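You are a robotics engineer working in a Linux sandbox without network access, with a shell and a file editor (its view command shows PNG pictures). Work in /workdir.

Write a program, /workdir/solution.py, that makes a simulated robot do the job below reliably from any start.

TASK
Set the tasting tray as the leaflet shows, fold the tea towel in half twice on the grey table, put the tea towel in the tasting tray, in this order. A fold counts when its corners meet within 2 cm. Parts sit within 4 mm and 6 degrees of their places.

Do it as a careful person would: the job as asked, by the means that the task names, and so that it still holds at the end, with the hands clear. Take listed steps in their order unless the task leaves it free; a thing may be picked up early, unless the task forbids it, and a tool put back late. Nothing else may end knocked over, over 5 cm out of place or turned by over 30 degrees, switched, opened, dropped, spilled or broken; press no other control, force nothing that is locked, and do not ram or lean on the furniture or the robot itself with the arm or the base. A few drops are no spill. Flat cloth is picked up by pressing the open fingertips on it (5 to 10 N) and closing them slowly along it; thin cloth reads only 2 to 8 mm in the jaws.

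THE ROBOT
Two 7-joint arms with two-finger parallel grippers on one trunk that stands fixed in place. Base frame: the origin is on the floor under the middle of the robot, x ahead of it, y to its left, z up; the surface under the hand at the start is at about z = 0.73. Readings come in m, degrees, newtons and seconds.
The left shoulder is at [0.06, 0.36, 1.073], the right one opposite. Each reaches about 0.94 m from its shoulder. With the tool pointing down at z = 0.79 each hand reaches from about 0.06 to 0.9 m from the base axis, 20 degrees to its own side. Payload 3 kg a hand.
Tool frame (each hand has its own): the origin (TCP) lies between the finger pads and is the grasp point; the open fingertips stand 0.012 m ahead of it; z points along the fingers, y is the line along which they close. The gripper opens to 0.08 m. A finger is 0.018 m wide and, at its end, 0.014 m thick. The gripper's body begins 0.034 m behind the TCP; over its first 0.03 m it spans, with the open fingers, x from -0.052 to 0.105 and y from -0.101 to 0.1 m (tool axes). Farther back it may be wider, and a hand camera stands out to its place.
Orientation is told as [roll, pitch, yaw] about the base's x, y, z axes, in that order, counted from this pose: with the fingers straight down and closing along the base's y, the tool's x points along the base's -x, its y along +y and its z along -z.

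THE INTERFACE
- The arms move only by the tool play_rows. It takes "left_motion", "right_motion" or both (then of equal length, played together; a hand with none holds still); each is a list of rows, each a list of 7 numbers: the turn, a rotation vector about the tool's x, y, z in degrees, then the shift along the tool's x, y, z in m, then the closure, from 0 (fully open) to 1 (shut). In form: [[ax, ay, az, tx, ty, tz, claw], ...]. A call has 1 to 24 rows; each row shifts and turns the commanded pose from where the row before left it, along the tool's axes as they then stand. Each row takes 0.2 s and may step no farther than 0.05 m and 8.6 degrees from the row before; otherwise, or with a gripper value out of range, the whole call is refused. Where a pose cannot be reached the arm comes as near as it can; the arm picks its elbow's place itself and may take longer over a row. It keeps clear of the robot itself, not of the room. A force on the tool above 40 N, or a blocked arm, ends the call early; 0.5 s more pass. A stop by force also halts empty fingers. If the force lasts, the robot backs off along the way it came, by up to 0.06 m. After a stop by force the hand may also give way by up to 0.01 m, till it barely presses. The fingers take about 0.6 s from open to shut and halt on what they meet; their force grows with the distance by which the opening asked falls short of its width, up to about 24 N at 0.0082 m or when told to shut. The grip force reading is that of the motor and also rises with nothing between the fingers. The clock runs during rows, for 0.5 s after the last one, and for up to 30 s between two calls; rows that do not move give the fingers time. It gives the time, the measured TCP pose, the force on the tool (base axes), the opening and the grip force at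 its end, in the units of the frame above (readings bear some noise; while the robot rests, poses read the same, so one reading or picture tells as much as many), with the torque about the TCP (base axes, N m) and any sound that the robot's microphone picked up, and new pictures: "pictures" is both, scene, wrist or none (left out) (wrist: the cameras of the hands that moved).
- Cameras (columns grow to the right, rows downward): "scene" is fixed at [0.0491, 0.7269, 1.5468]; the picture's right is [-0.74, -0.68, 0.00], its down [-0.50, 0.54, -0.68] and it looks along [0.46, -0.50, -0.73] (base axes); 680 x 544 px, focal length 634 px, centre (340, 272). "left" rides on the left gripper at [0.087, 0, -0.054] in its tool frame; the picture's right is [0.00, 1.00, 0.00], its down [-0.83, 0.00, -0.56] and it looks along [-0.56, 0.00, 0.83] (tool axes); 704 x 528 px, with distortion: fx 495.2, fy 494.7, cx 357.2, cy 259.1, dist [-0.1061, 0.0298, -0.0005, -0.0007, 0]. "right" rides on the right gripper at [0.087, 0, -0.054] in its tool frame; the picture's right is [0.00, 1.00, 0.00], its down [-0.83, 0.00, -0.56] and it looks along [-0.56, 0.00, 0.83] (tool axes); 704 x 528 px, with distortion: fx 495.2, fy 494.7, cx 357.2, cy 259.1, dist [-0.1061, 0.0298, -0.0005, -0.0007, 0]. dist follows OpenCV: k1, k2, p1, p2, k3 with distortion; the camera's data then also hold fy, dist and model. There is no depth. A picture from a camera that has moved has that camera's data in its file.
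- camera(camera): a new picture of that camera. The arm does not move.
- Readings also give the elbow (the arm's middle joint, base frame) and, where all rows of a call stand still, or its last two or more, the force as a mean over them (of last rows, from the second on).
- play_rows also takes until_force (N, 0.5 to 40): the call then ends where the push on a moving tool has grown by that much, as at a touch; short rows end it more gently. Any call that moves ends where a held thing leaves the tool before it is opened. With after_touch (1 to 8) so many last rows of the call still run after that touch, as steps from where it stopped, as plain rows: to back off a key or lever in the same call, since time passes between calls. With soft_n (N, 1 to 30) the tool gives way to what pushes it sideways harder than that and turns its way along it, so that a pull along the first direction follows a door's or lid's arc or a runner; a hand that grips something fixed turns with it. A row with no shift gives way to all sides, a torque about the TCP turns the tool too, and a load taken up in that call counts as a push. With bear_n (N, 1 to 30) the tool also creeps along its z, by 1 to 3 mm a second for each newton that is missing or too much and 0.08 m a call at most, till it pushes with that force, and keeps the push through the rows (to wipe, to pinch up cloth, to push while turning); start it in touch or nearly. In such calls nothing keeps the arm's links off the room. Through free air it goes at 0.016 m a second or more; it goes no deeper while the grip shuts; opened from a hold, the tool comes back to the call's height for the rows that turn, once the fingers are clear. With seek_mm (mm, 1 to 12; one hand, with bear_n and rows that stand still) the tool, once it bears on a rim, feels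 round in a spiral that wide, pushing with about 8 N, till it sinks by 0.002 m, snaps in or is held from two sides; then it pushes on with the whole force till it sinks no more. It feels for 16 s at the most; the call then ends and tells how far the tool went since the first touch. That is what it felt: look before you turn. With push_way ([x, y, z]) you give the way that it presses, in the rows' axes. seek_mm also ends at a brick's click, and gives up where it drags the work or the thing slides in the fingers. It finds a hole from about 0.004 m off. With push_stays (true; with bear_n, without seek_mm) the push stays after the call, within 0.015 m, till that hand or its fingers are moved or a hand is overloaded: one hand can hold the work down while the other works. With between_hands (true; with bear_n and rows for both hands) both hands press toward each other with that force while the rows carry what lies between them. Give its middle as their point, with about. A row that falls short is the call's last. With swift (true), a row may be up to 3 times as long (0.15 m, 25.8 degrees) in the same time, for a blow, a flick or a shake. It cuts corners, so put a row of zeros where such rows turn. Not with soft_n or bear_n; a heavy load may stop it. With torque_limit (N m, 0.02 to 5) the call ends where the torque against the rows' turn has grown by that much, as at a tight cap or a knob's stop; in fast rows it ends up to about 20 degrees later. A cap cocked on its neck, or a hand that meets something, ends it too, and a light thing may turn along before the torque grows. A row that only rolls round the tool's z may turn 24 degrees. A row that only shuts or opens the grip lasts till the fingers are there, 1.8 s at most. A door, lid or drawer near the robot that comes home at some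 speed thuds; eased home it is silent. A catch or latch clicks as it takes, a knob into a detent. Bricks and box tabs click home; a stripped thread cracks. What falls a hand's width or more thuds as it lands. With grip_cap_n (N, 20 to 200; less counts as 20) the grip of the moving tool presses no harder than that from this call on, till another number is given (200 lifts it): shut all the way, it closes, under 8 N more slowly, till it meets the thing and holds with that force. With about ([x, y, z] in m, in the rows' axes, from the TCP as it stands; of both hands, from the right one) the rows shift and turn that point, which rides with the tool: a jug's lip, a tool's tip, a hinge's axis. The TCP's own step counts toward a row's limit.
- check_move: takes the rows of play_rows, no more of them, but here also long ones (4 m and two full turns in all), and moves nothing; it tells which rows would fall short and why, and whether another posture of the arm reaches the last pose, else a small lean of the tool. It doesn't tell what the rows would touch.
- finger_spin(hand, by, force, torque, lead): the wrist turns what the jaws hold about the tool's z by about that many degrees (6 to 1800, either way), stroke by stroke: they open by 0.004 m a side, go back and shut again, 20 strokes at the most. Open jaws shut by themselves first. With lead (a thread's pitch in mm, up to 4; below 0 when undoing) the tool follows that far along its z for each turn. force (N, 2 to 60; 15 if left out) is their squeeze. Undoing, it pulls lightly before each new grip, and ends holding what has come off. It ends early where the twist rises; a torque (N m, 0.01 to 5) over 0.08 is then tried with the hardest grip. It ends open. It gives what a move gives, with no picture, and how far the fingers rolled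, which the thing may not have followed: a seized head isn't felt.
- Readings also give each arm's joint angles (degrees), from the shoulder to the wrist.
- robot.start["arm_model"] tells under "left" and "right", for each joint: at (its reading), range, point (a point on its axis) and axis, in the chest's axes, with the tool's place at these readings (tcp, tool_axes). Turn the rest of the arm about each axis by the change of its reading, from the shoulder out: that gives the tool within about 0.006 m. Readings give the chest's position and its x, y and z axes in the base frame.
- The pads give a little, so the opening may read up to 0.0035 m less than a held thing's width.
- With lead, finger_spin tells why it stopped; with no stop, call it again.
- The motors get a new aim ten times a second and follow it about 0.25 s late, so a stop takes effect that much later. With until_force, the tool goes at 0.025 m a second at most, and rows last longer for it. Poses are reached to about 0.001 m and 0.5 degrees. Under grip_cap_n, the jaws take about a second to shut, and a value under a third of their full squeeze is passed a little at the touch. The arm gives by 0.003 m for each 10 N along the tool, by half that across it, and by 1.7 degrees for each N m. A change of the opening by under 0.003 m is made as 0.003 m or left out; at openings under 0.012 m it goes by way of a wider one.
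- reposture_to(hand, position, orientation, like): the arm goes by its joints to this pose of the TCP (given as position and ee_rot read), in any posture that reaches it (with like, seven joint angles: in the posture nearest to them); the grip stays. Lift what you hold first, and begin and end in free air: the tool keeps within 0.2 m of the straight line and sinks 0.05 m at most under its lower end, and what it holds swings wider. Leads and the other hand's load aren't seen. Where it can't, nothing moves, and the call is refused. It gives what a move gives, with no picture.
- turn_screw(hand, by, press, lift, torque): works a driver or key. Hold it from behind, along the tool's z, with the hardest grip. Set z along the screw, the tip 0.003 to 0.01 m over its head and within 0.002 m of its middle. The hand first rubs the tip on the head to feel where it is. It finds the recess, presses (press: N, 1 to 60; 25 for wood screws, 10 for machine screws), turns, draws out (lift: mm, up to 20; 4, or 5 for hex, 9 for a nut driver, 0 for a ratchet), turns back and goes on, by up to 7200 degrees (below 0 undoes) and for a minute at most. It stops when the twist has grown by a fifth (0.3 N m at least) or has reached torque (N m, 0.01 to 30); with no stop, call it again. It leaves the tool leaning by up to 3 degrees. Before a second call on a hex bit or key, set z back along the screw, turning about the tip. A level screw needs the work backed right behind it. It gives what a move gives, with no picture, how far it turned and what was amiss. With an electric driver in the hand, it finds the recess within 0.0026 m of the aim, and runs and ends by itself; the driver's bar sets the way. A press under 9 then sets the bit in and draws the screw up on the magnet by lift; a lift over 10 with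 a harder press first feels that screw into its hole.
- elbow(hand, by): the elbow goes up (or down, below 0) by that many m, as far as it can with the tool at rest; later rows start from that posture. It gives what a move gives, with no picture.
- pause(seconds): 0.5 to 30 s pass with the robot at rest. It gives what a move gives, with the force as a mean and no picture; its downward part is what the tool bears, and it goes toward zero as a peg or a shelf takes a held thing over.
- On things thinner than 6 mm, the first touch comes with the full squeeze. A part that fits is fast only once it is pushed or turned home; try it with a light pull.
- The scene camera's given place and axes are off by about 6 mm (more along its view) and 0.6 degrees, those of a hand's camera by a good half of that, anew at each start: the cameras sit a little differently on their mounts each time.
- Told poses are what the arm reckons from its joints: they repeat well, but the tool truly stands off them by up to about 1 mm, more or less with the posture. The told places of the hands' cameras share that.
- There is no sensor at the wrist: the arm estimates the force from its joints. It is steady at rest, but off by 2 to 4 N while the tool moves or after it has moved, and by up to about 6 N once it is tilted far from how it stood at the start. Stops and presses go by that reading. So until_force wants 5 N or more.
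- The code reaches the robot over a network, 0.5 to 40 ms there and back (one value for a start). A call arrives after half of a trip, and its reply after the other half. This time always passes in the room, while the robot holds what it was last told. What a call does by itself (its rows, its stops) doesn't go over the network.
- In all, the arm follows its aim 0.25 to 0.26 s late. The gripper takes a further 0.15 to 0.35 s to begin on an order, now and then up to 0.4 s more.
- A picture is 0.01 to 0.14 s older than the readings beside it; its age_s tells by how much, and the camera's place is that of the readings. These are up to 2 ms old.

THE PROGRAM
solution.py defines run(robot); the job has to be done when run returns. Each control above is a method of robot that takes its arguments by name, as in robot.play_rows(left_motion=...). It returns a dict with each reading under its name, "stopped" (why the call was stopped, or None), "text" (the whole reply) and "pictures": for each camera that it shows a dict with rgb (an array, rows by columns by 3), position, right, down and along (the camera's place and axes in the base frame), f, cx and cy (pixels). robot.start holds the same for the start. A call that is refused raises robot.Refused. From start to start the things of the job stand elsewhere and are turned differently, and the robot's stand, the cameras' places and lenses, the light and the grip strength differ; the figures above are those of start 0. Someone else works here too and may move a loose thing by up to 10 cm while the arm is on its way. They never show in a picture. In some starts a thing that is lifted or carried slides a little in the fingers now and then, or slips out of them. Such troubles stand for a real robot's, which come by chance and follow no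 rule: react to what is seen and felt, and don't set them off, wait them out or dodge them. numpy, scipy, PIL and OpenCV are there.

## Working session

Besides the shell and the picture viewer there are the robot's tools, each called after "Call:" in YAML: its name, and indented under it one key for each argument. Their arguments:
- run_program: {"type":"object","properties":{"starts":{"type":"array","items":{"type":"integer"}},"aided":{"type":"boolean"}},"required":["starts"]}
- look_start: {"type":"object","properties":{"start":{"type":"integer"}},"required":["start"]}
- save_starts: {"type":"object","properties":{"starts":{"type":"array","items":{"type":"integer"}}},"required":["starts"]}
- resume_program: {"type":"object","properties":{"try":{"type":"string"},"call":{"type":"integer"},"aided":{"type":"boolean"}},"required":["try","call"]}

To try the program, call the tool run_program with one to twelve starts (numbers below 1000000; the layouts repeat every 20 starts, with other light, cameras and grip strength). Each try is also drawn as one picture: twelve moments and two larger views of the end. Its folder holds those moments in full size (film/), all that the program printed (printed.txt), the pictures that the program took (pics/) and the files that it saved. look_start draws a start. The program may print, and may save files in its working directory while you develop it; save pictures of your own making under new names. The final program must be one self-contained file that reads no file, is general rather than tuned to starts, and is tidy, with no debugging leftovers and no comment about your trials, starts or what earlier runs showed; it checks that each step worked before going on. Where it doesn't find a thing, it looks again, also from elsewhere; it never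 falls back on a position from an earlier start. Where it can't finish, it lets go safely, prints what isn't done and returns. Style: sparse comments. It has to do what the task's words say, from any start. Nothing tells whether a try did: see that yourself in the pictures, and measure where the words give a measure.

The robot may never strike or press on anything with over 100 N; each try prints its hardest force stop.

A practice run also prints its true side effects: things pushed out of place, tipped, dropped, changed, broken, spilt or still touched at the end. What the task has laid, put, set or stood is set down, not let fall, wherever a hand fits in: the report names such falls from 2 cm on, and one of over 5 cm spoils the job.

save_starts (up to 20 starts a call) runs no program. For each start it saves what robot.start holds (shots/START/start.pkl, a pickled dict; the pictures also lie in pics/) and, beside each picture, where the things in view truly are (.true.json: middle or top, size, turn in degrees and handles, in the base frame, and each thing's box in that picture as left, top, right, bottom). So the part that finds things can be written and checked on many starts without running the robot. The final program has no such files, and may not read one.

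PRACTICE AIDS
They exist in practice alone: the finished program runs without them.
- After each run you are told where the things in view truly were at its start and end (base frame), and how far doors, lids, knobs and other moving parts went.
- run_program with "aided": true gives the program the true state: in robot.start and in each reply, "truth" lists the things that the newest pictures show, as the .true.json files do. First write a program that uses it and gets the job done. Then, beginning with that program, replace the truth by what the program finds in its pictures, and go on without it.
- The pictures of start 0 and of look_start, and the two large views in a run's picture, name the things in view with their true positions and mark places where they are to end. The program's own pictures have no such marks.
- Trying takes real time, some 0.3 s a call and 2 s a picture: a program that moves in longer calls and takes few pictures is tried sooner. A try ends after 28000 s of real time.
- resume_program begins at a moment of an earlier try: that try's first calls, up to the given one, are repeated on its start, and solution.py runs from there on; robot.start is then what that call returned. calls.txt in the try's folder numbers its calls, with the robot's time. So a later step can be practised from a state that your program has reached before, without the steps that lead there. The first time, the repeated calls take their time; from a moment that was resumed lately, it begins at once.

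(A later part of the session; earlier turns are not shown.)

View /workdir/view/a.png

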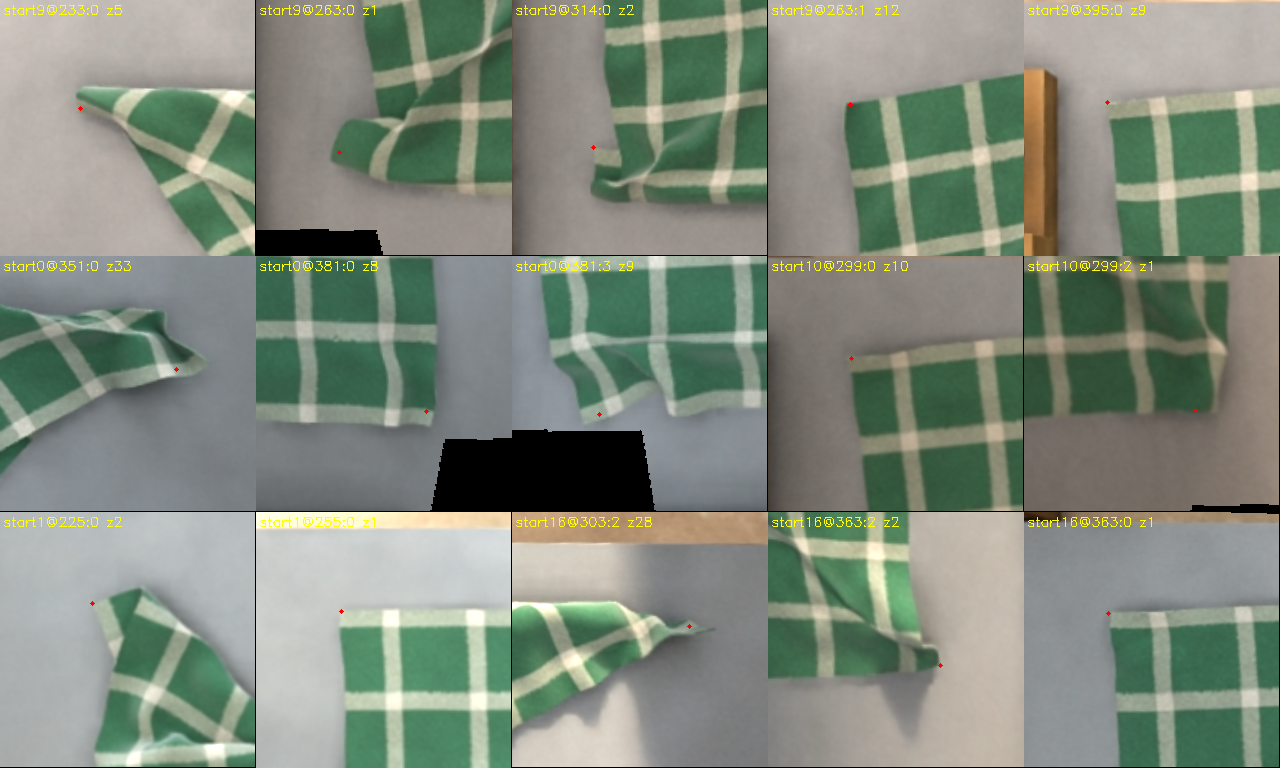

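```bash
cd /workdir && wc -l src/*.py && cat src/60_towel.py
```

```text
   75 src/00_head.py
  147 src/10_view.py
  261 src/20_parts.py
  288 src/30_arms.py
  360 src/40_tray.py
  141 src/50_cloth.py
  499 src/60_towel.py
 1771 total

# ---------------------------------------------------------------- folding the towel

# Axes to lean the hand about: any, the one that keeps both fingertips equally high, and the pinched ridge.
ANY, LEVEL, RIDGE = tuple(range(0, 360, 30)), (90, 270), (0, 180)
FACING = {"left": -90.0, "right": 90.0}
OUTWARD = {"left": np.array([0.0, 1.0]), "right": np.array([0.0, -1.0])}


@dataclass
class Grip:
    xy: np.ndarray
    yaw: float
    opening: float = 0.05
    still: tuple = (0.0, 0.0)
    dip: float = 0.0   # degrees by which the moving finger stands lower


def sides(corners):
    """Lengths of the left, far, right and near side."""
    return np.linalg.norm(np.roll(corners, -1, 0) - corners, axis=1)


def diagonals(corners):
    return np.linalg.norm(corners[:2] - corners[2:], axis=1)


def crease(corners):
    """(middle, heading, length) of the line that best folds the left corners onto the right ones, and each half's length."""
    middle, spans = corners.mean(0), corners[:2] - corners[:1:-1]
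    offset = (corners[1] + corners[2] - corners[0] - corners[3]) / 2
    guess = heading(offset)
    turn = min(np.arange(guess - 10, guess + 10, 0.1), key=lambda t: (offset @ way(t + 90)) ** 2 + np.mean((spans @ way(t)) ** 2))
    return middle, turn, np.linalg.norm(offset), np.linalg.norm(spans, axis=1).mean() / 2


def splay(middle, gap):
    """The pitch of each hand that keeps the wrists apart, and the right one clear of the left forearm."""
    apart = ramp(gap, 0.27, 0.17)
    return {"left": -19 * apart, "right": -19 * max(apart, ramp(middle[0], 0.42, 0.52))}


def pair(middle, gap, pitches, stages):
    """Both hands on one ridge, cameras outward, at each (height, way from the right hand to the left)."""
    paths = {hand: [] for hand in HANDS}
    for height, turn in stages:
        for hand, yaw in (("left", turn - 180), ("right", turn)):
            paths[hand].append((at(np.asarray(middle) - gap / 2 * way(yaw), height), tool(yaw, pitches[hand])))
    return paths


def abreast(y, gap, places):
    """Points for both hands, side by side, at each (x, height)."""
    return {hand: [at(np.array([x, y]) + gap / 2 * OUTWARD[hand], z) for x, z in places] for hand in HANDS}


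class TowelFolder:
    def __init__(self, bench):
        self.bench, self.arms = bench, bench.arms
        self.folds = 0
        self.tips_tried = 0
        self.spreads = 0
        self.pulls = 0
        self.crimped = False
        self.lined_up = False
        self.place = bench.tray.spot(0.13, 0.5)

    # The free part of the table: from its near edge to the leaflet, and leftwards from the tray.
    @property
    def near(self):
        edge = self.bench.near_edge
        return edge[0] + edge[1] * (self.right + 0.3) if edge else self.bench.tray.row[0] - 0.093

    @property
    def far(self):
        feet = [self.bench.leaflet_x(self.right + y) for y in (0.05, 0.45)] if self.bench.leaflet else []
        return min(feet + [self.near + 0.42])

    @property
    def right(self):
        return max(self.bench.tray.spot(ahead, 0.105)[1] for ahead in (-0.04, 0.32))

    @property
    def lane(self):
        return float(np.clip(0.52, self.near + 0.17, self.far - 0.17))

    def centre_line(self, room):
        """Where both arms work easily on something that needs this much room from the tray."""
        return max(self.right + room, np.interp(self.near, (0.25, 0.47), (-0.02, 0.08)))

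    def posture(self, hand, point, yaw, bearings=ANY, pitch=0.0):
        """(cost, axes) with the least lean that the arm needs here, about one of these axes."""
        body = hand_points(0.05)
        body = body[body[:, 2] < -0.03]
        best = (np.inf, None)
        for lean in range(0, 41 if bearings == LEVEL else 76, 5):
            if lean / 40 > best[0]:
                break
            for bearing in bearings if lean else (0,):
                axes = Rotation.from_rotvec(np.radians(lean) * np.r_[way(yaw + bearing), 0]).as_matrix() @ tool(yaw, pitch)
                effort = strain(hand, point, axes)
                cost = lean / (15 if bearings == LEVEL else 40) + effort ** 2 + 10 * max(0.0, effort - 0.7)
                if cost < best[0]:
                    points = body @ axes.T + point
                    over = points[points[:, 0] > self.near - 0.01, 2].min(initial=2) - TABLE
                    cost += 10 * ramp(min(self.bench.room(points), over), 0.01, -0.01)
                    best = min(best, (cost, axes), key=lambda b: b[0])
        return best

    def yaw(self, hand):
        return heading(self.arms.axes(hand)[:, 1]) - 90

    def holding(self, hand):
        return self.arms.opening[hand] == 0 and 0.0008 < self.arms.width(hand) < 0.025

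    def lead(self, paths, yaws, step=0.03, bearings=ANY, pitch=0.0):
        """Carry the towel along straight legs."""
        poses = {hand: [] for hand in paths}
        last = {hand: self.arms.point(hand) for hand in paths}
        for goals in zip(*paths.values()):
            count = int(max(np.linalg.norm(goal - last[hand]) for hand, goal in zip(paths, goals)) / 0.15) + 1
            for hand, goal in zip(paths, goals):
                points = np.linspace(last[hand], goal, count + 1)[1:]
                poses[hand] += [(p, self.posture(hand, p, yaws[hand], bearings, pitch)[1]) for p in points]
                last[hand] = goal
        self.carry(poses, step)

    def carry(self, poses, step):
        stopped = self.arms.follow(poses, step)
        if stopped or not all(map(self.holding, poses)):
            raise Trouble(f"the towel was not carried through ({stopped})")
        if any(np.linalg.norm(self.arms.point(hand) - path[-1][0]) > 0.02 for hand, path in poses.items()):
            raise Trouble("a hand fell short with the towel")

    def press(self, hands, depth):
        """Feel down for the cloth and press on it; a stop ends the press of both hands, so both touch first."""
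        arms = self.arms
        for hand in hands:
            if not arms.move(hand, at(arms.point(hand), 0.004), step=0.004, until_force=8):
                raise Trouble("the fingers did not reach the towel")
        arms.shift(hands, -depth * UP)
        note("   press", [(round((arms.point(h)[2] - TABLE) * 1e3, 1), round(arms.force(h)[2])) for h in hands])

    def work_fingers(self, openings, still):
        """Open or shut slowly while pressing; a stop by force halts the fingers, so go on after it."""
        if still is None:
            self.arms.grip_each(dict.fromkeys(openings, 0.018))
        for _ in range(3 if still else 0):
            stroke = max(abs(self.arms.width(hand) - opening) for hand, opening in openings.items())
            if stroke < 0.012 or not self.arms.grip_each(openings, int(stroke / 0.0037), still):
                break
            note("  halted", [self.arms.width(h) for h in openings])
        self.arms.grip_each(openings)

    def bite(self, depth, still):
        """Press, shut the fingers and lift a little; still tells for each hand which finger keeps its place."""
        arms, hands = self.arms, list(still)
        self.press(hands, depth)
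        self.work_fingers(dict.fromkeys(hands, 0.0), still if np.any(list(still.values())) else None)
        if all(map(self.holding, hands)):
            arms.shift(hands, 0.02 * UP, 0.005)
        note("  pinched", [arms.width(h) for h in hands])
        if not all(map(self.holding, hands)):
            self.let_go(hands)
            raise Trouble("the towel is not in the fingers")

    def hover(self, grips, pile=0.025):
        """Bring the fingers just over the cloth; pile is how high it may lie there."""
        for hand, grip in grips.items():
            self.arms.opening[hand] = grip.opening
            axes = self.posture(hand, at(grip.xy, 0.013), grip.yaw, LEVEL)[1]
            axes = Rotation.from_rotvec(np.r_[normal(grip.still), 0] * -grip.dip, degrees=True).as_matrix() @ axes
            self.bench.travel(hand, at(grip.xy, pile + 0.05), axes, step=0.048)
            self.arms.move(hand, at(grip.xy, pile + 0.015), axes, 0.02)

    def pinch(self, grips, pile=0.025, depth=0.0025):
        self.hover(grips, pile)
        self.bite(depth, {hand: grip.still for hand, grip in grips.items()})

    def tip_grip(self, hand, tip):
        """Across a narrow tip, else along one of its edges."""
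        self.tips_tried += 1
        xy = tip.point + 0.02 * tip.inward
        turns = (0, 180) if tip.angle < 65 and self.tips_tried % 3 else (45, 135, -45, -135)
        yaw = min((wrap(heading(tip.inward) + turn) for turn in turns),
                  key=lambda y: self.posture(hand, at(xy, 0.013), y, LEVEL)[0] + abs(y - FACING[hand] / 2) / 200)
        note("  tip", hand, (tip.point * 1e3).round(), round(tip.angle), round(yaw))
        return {hand: Grip(xy, yaw)}

    def lift_off(self, hands):
        self.arms.follow({h: [(p, self.posture(h, p, self.yaw(h))[1])] for h in hands for p in [self.arms.point(h) + 0.07 * UP]}, 0.02)

    def let_go(self, hands):
        self.arms.grip(hands, 0.045)
        self.lift_off(hands)

    def cloth_at(self, hand, xy, distance, yaw=0.0):
        view = self.bench.look_at(hand, at(xy + 0.11 * distance * way(yaw)), distance, yaw)
        return Cloth(view, Grid.around(xy, 0.42, 0.001), self.bench.tray)

    def look(self):
        """The whole towel, with both hands clear of it."""
        bench = self.bench
        elsewhere = [bench.tray.spot(*spot) for spot in ((0.13, 0.5), (0.18, 0.05), (0.2, 0.75), (0.0, 0.3), (0.35, 0.3))]
        for xy in [self.place] + elsewhere:
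            for distance in ((0.52, 0.42, 0.34)[self.folds], 0.56, 0.62):
                hand, other = HANDS if xy[1] > self.right + 0.03 else HANDS[::-1]
                if dist(self.arms.point(other), PARK[other]) > 0.02:
                    bench.park(other)
                cloth = self.cloth_at(hand, xy, distance)
                if cloth.area < 0.004:
                    break
                self.place = xy = cloth.middle
                if cloth.whole or distance > 0.6:
                    return cloth
        raise Trouble("the towel was not found")

    def fetch(self, cloth):
        """Bring the towel over from the tray's side."""
        self.bench.park("left")
        self.pinch({"right": Grip(cloth.deepest(), 90.0, 0.04)}, 0.06)
        above = at((self.lane, self.right + 0.3), 0.45)
        self.lead({"right": [at(self.arms.point("right"), 0.45), above, at(above, 0.07)]}, FACING)
        self.let_go(["right"])
        self.place = above[:2]

    def trail(self, height):
        """Let the towel hang from the left hand and draw it over the table's edge; the tip of its tail is then a corner."""
        start = np.array([self.near, max(self.right + 0.14, -0.12)])
        held = self.arms.point("left")
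        self.lead({"left": [at(held, 0.25), at((held[:2] + start) / 2, 0.48), at(start - [0.05, 0], 0.48), at(start - [0.05, 0], height - 0.06)]}, FACING, 0.04)
        self.arms.wait(0.5)
        rec(self, "hang")
        path = ((0.1, 0.02, height - 0.03), (0.32, 0.08, height), (0.31, 0.25, 0.75 * height), (0.29, 0.44, 0.06))
        self.lead({"left": [at(start + [x, y], z) for x, y, z in path]}, FACING, 0.03)
        self.place = start + [0.2, 0.26]
        return self.arms.point("left")

    def open_out(self, cloth):
        """Get hold of two opposite corners and lay the towel down as two triangles."""
        arms = self.arms
        if self.posture("left", at(cloth.deepest(), 0.013), -90, LEVEL)[0] > 4:
            return self.fetch(cloth)
        tip = cloth.farthest(cloth.middle + [0.05, 0])
        first = cloth.deepest() if self.folds else tip.point + 0.06 * tip.inward
        self.pinch({"left": Grip(first, min(heading(tip.inward), wrap(heading(tip.inward) + 180), key=lambda y: abs(y + 45)))}, 0.04)
        self.folds = self.spreads = 0
        end = self.trail(0.27)
        for least in (0.39, 0.37, 0.3):
            self.let_go(["left"])
            tail = self.look().farthest(end)
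            rec(self, "tail", tail=tail.point, length=dist(tail.point, end), angle=tail.angle)
            self.pinch(self.tip_grip("left", tail), 0.035)
            end = self.trail(0.36)
            tail = self.cloth_at("right", self.place - [0.04, 0.18], 0.46, 20).farthest(end)
            rec(self, "tail", tail=tail.point, length=dist(tail.point, end), angle=tail.angle)
            if dist(tail.point, end) > least:
                break
            self.bench.park("right")
        else:
            raise Trouble("the towel does not hang out")
        self.pinch(self.tip_grip("right", tail), 0.035)
        gap = dist(*map(arms.point, HANDS))
        y, end = self.centre_line(0.37), np.clip(0.36, self.near + 0.05, self.far - 0.29)
        self.lead({hand: [arms.point(hand) + 0.08 * UP] for hand in HANDS}, {hand: self.yaw(hand) for hand in HANDS})
        self.lead(abreast(y - 0.03, gap, [(self.lane, 0.35)]), FACING)
        gap = self.tauten(0.56)
        rec(self, "diagonal", gap=gap)
        gap -= 0.008 + 0.3 * max(0.0, gap - LONG)
        self.lead(abreast(y, gap, [(self.far - 0.03, 0.32)] + self.downhill(end, 0.025)), FACING)
        self.let_go(HANDS)
        self.place = np.array([end + 0.12, y])

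    def downhill(self, end, height):
        """From before the leaflet towards the robot, gently at first so that the tail trails."""
        return [(end + (self.far - 0.03 - end) * run, height + (0.27 - height) * drop)
                for run, drop in ((1, 1), (0.68, 0.8), (0.38, 0.54), (0.14, 0.24), (0, 0))]

    def over_edge(self, y, gap, hang, yaws, end, height, pitch=0.0):
        """Let the cloth down in front of the table and draw it over the edge, so that its tail cannot tuck under."""
        self.lead(abreast(y, gap, [(self.near - 0.035, hang + 0.05)]), yaws, 0.03, RIDGE, pitch)
        self.arms.wait(0.5)
        reach = hang - 0.06
        places = [(-0.03, reach), (0.5 * reach, max(0.6 * reach, height + 0.03)), (reach, height + 0.018), (end, height)]
        self.lead(abreast(y, gap, [(self.near + x, z) for x, z in places]), yaws, 0.02, RIDGE, pitch)

    def edge_grip(self, cloth, tip, along, side):
        """At this end of a long edge, which runs along from it with the towel on that side."""
        ring = cloth.outline[np.abs(np.linalg.norm(cloth.outline - tip, axis=1) - 0.058) < 0.002]
        border = unit(ring[(ring @ side).argmax()] - tip) if len(ring) else side
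        if border @ along < 0.45:
            return Grip(tip + 0.013 * along + 0.028 * side, heading(along), 0.036)
        return Grip(tip + 0.025 * unit(along + border), heading(along), 0.045)

    def tauten(self, longest, force=6):
        """Draw the hands apart until the towel between them is straight; returns their gap."""
        arms = self.arms
        line = arms.point("left") - arms.point("right")
        arms.shift(["left"], unit(line) * (longest - np.linalg.norm(line)), 0.005, until_force=force)
        note("  span", round(np.linalg.norm(line), 3), round(dist(*map(arms.point, HANDS)), 3), [arms.width(h) for h in HANDS])
        return dist(*map(arms.point, HANDS))

    def spread(self, cloth, ends, side):
        """Hang the towel from its far long edge and lay it flat, the same face up."""
        arms = self.arms
        self.spreads, self.pulls, self.crimped = self.spreads + 1, 0, False
        right, left = sorted(ends, key=lambda p: p[1])
        along = unit(left - right)
        grips = {"left": self.edge_grip(cloth, left, -along, side), "right": self.edge_grip(cloth, right, along, side)}
        self.pinch(grips)
        rec(self, "edge", grips={h: [g.xy, g.yaw, g.opening] for h, g in grips.items()})
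        gap, y = dist(*map(arms.point, HANDS)), self.centre_line(0.27)
        self.lead({hand: [arms.point(hand) + np.r_[0.05 * side, 0.12]] for hand in HANDS}, {hand: self.yaw(hand) for hand in HANDS})
        self.lead(abreast(y, gap, [(self.lane, 0.34)]), FACING)
        gap = self.tauten(LONG - 0.02) - 0.008
        rec(self, "hung")
        end = float(np.clip(0.73 - self.near, 0.265, 0.3))
        self.over_edge(y, gap, SHORT, FACING, end, 0.045)
        # A step back on the way down turns the pinched border outward; opening under pressure then undoes the pinch.
        self.lead(abreast(y, gap, [(self.near + end - x, z) for x, z in ((0, 0.034), (0.008, 0.019), (0, 0.019))]), FACING, 0.008, LEVEL)
        rec(self, "laid")
        self.press(HANDS, 0.002)
        self.work_fingers(dict.fromkeys(HANDS, 0.036), dict.fromkeys(HANDS, (-1.0, 0.0)))
        self.lift_off(HANDS)
        self.place = np.array([self.near + 0.18, y])

    def crimp(self, corners):
        """Raise a low ridge behind each far corner and draw it out again; that takes out an upward curl."""
        self.crimped = True
        along, side = unit(corners[1] - corners[2]), unit(corners[0] + corners[3] - corners[1] - corners[2])
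        self.hover({"left": Grip(corners[1] - 0.018 * along + 0.035 * side, heading(-along)),
                    "right": Grip(corners[2] + 0.018 * along + 0.035 * side, heading(along))})
        self.press(HANDS, 0.002)
        for opening in (0.034, 0.07):
            self.work_fingers(dict.fromkeys(HANDS, opening), dict.fromkeys(HANDS, side))
        self.lift_off(HANDS)

    def square_up(self, corners):
        """Press on the ends of the shorter diagonal and draw them apart."""
        arms = self.arms
        self.pulls += 1
        lengths = diagonals(corners)
        ends = dict(zip(HANDS, corners[lengths.argmin()::2]))
        ways = {hand: unit(end - corners.mean(0)) for hand, end in ends.items()}
        self.hover({hand: Grip(ends[hand] - 0.04 * ways[hand], FACING[hand], 0.012) for hand in HANDS})
        self.press(HANDS, 0.002)
        pull = np.ptp(lengths) / 2 + 0.008
        arms.follow({hand: [(arms.point(hand) + np.r_[pull / 2 * ways[hand], 0], arms.axes(hand))] for hand in HANDS}, 0.002)
        rec(self, "pulled", pull=pull)
        self.lift_off(HANDS)

    def slide(self, hand, xy, yaw, goals):
        """Press the open fingers on the cloth and slide it through these (xy, yaw)."""
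        arms = self.arms
        arms.opening[hand] = 0.08
        self.bench.travel(hand, at(xy, 0.07), tool(yaw), step=0.048)
        arms.move(hand, at(xy, 0.035), tool(yaw), 0.02)
        self.press([hand], 0.001)
        height = arms.point(hand)[2] - TABLE
        arms.follow({hand: [(at(p, height), tool(turned)) for p, turned in goals]}, 0.012)
        note("   slid", arms.force(hand))
        arms.shift([hand], 0.07 * UP, 0.02)

    def draw(self, y, gap, pitches, places, step=0.02):
        """Carry the fold through each (x from the table's edge, height, lean), leaning as nearly so as the arms allow."""
        poses = {hand: [] for hand in HANDS}
        for x, height, wish in places:
            points = {hand: path[0] for hand, path in abreast(y, gap, [(self.near + x, height)]).items()}

            def axes(hand, lean):
                return Rotation.from_euler("y", lean, degrees=True).as_matrix() @ tool(FACING[hand], pitches[hand])

            lean = min(range(-20, 60), key=lambda a: abs(a - wish) / 100 + ramp(max(strain(h, points[h], axes(h, a)) for h in HANDS), 0.7, 3) * 20)
            for hand in HANDS:
                poses[hand].append((points[hand], axes(hand, lean)))
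        self.carry(poses, step)

    def straddle(self, goal):
        """Bring both hands in low from their own sides, to just over the crease."""
        arms = self.arms
        arms.follow({hand: [(at(arms.point(hand), 0.3), tool(FACING[hand] - 45))] for hand in HANDS}, 0.048)
        arms.follow({hand: [(p + np.r_[0.1 * OUTWARD[hand], 0.16], axes), (p + np.r_[0.08 * OUTWARD[hand], 0.04], axes), (p + 0.02 * UP, axes)]
                     for hand, [(p, axes)] in goal.items()})
        for _ in range(2):
            if not arms.follow(goal, 0.02) and all(np.linalg.norm(arms.point(hand) - goal[hand][0][0]) < 0.002 for hand in HANDS):
                return
        raise Trouble("the hands did not reach the fold")

    def fold(self, corners):
        """Pinch a ridge between the left and the right half, let both hang, and lay them down one on the other."""
        arms = self.arms
        opening, near, far, lean = (V["fold1"], V["fold2"])[self.folds]
        middle, turn, width, half = crease(corners)
        middle, gap = middle + (near - far) / 2 * way(turn), width - near - far
        pitches = splay(middle, gap)
        arms.opening = dict.fromkeys(HANDS, opening)
        self.straddle(pair(middle, gap, pitches, [(0.034, turn)]))
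        self.bite(0.004, dict.fromkeys(HANDS, (0.0, 0.0)))
        rec(self, "held")
        self.folds += 1
        gap = dist(*map(arms.point, HANDS)) + 0.001
        y = self.centre_line(0.14 + gap / 2)
        self.carry(pair(middle, gap, pitches, [(0.09, turn + 8), (half + 0.045, turn + 22)]), 0.02)
        self.carry(pair((middle[0], (y + middle[1]) / 2), gap, pitches, [(half + 0.05, 55), (half + 0.05, 90)]), 0.03)
        rec(self, "hung")
        self.draw(y, gap, pitches, [(-0.04, half + 0.045, 0), (-0.04, half - 0.035, lean)])
        self.draw(y, gap, pitches, [(0.03, half * 0.58, lean), (half * 0.62, 0.08, lean), (half - 0.015, 0.08, lean)])
        self.draw(y, gap, pitches, [(half + 0.015, 0.06, 0.8 * lean), (half + 0.03, 0.04, 0.58 * lean)], 0.01)
        rec(self, "laid")
        self.place, self.lined_up = np.array([self.near + 0.03 + half / 2, y]), False
        arms.grip(HANDS, 0.03)
        arms.shift(HANDS, np.array([0.025, 0, 0]), 0.005)
        arms.shift(HANDS, 0.05 * UP, 0.02)

    def line_up(self, corners):
        """Slide the packet beside the tray, with its last fold towards the tray."""
        tray, middle = self.bench.tray, corners.mean(0)
        facing = heading(corners[1] + corners[2] - corners[0] - corners[3])
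        self.place, self.lined_up = tray.spot(0.175, 0.22), True
        self.bench.park("left")
        self.slide("right", middle, facing + 180, [((middle + self.place) / 2 + [0, 0.02], tray.yaw + 90), (self.place, tray.yaw + 90)])

    def put_in_tray(self, corners):
        """Take the packet by its last fold and draw it over the tray's side."""
        arms, tray = self.arms, self.bench.tray
        onward = unit(corners[2] + corners[3] - corners[0] - corners[1])
        self.bench.park("left")
        xy = 0.54 * corners[3] + 0.46 * corners[2] - 0.022 * onward
        self.pinch({"right": Grip(xy, heading(onward) + 90, 0.075, -onward, 2.2)}, depth=0.004)
        rec(self, "held")
        self.place = tray.spot(0.185, 0)
        path = ((0.16, 0.055), (0.11, 0.058), (0.06, 0.042), (0.01, 0.03), (-0.035, 0.026))
        self.lead({"right": [at(tray.spot(0.176, left), height) for left, height in path]}, {"right": tray.yaw}, 0.015)
        arms.grip(["right"], 0.025)
        arms.shift(["right"], np.r_[0.012 * way(tray.yaw - 90), 0.006], 0.006)
        arms.shift(["right"], 0.07 * UP, 0.02)

    def is_rectangle(self, cloth, corners, width, length, slack, ragged):
        turn = heading(corners[0] + corners[1] - corners[2] - corners[3]) - 90
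        return (cloth.whole and abs(turn) < 20 and cloth.raggedness(corners) < ragged
                and np.abs(sides(corners) - [width, length] * 2).max() < slack)

    def step(self):
        """Look, and do what the towel's shape calls for; returns whether it lies folded in the tray."""
        cloth = self.look()
        corners = cloth.corners()
        note("LOOK", self.folds, "area %.4f" % cloth.area, cloth.whole, (sides(corners) * 1e3).round(), (diagonals(corners) * 1e3).round(), "rag %.0f" % (cloth.raggedness(corners) * 1e3), spy(self, False))
        rec(self, "look", False, corners=corners, folds=self.folds, area=cloth.area, rag=cloth.raggedness(corners))
        if self.folds == 2 and self.bench.tray.gap(cloth.middle) < -0.05:
            return True
        if self.folds == 2 and self.lined_up and self.is_rectangle(cloth, corners, LONG / 2, SHORT / 2, 0.05, 0.04):
            self.put_in_tray(corners)
        elif self.folds == 2 and self.is_rectangle(cloth, corners, SHORT / 2, LONG / 2, 0.05, 0.04):
            self.line_up(corners)
        elif self.folds == 1 and self.is_rectangle(cloth, corners, LONG / 2, SHORT, 0.04, 0.04):
            self.fold(corners)
        elif self.is_rectangle(cloth, corners, SHORT, LONG, 0.04, 0.035) and not self.crimped:
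            self.crimp(corners)
        elif self.is_rectangle(cloth, corners, SHORT, LONG, 0.022, V["rag"]):
            self.folds = 0
            if np.ptp(diagonals(corners)) > 0.007 and self.pulls < 3:
                self.square_up(corners)
            else:
                self.fold(corners)
        elif not self.folds and self.spreads < 3 and (edge := cloth.long_edge()):
            self.spread(cloth, *edge)
        else:
            self.open_out(cloth)
        return False

    def recover(self):
        """Lower what is held onto the table and get the hands clear."""
        arms = self.arms
        held = [hand for hand in HANDS if self.holding(hand)]
        for hand in HANDS:
            if hand not in held:
                if arms.point(hand)[2] < TABLE + 0.1:
                    self.let_go([hand])
                arms.move(hand, arms.point(hand) + np.r_[0.12 * OUTWARD[hand], 0.05])
        if held:
            middle = np.mean([arms.point(hand) for hand in held], axis=0)
            self.place = np.array([self.lane, np.clip(middle[1], self.right + 0.27, self.right + 0.45)])
            if middle[2] > TABLE + 0.1 or middle[0] < self.near + 0.1:
                places = {hand: arms.point(hand)[:2] + self.place - middle[:2] for hand in held}
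                for height in (max(middle[2] - TABLE, 0.3), 0.06):
                    arms.follow({h: [(p, self.posture(h, p, self.yaw(h))[1])] for h in held for p in [at(places[h], height)]}, 0.03)
            self.let_go(held)
        for hand in HANDS:
            arms.untangle(hand)

    def run(self):
        for _ in range(40):
            try:
                if self.step():
                    return
            except Trouble as trouble:
                note("TROUBLE", trouble)
                self.recover()
        raise Trouble("the towel could not be folded")
```

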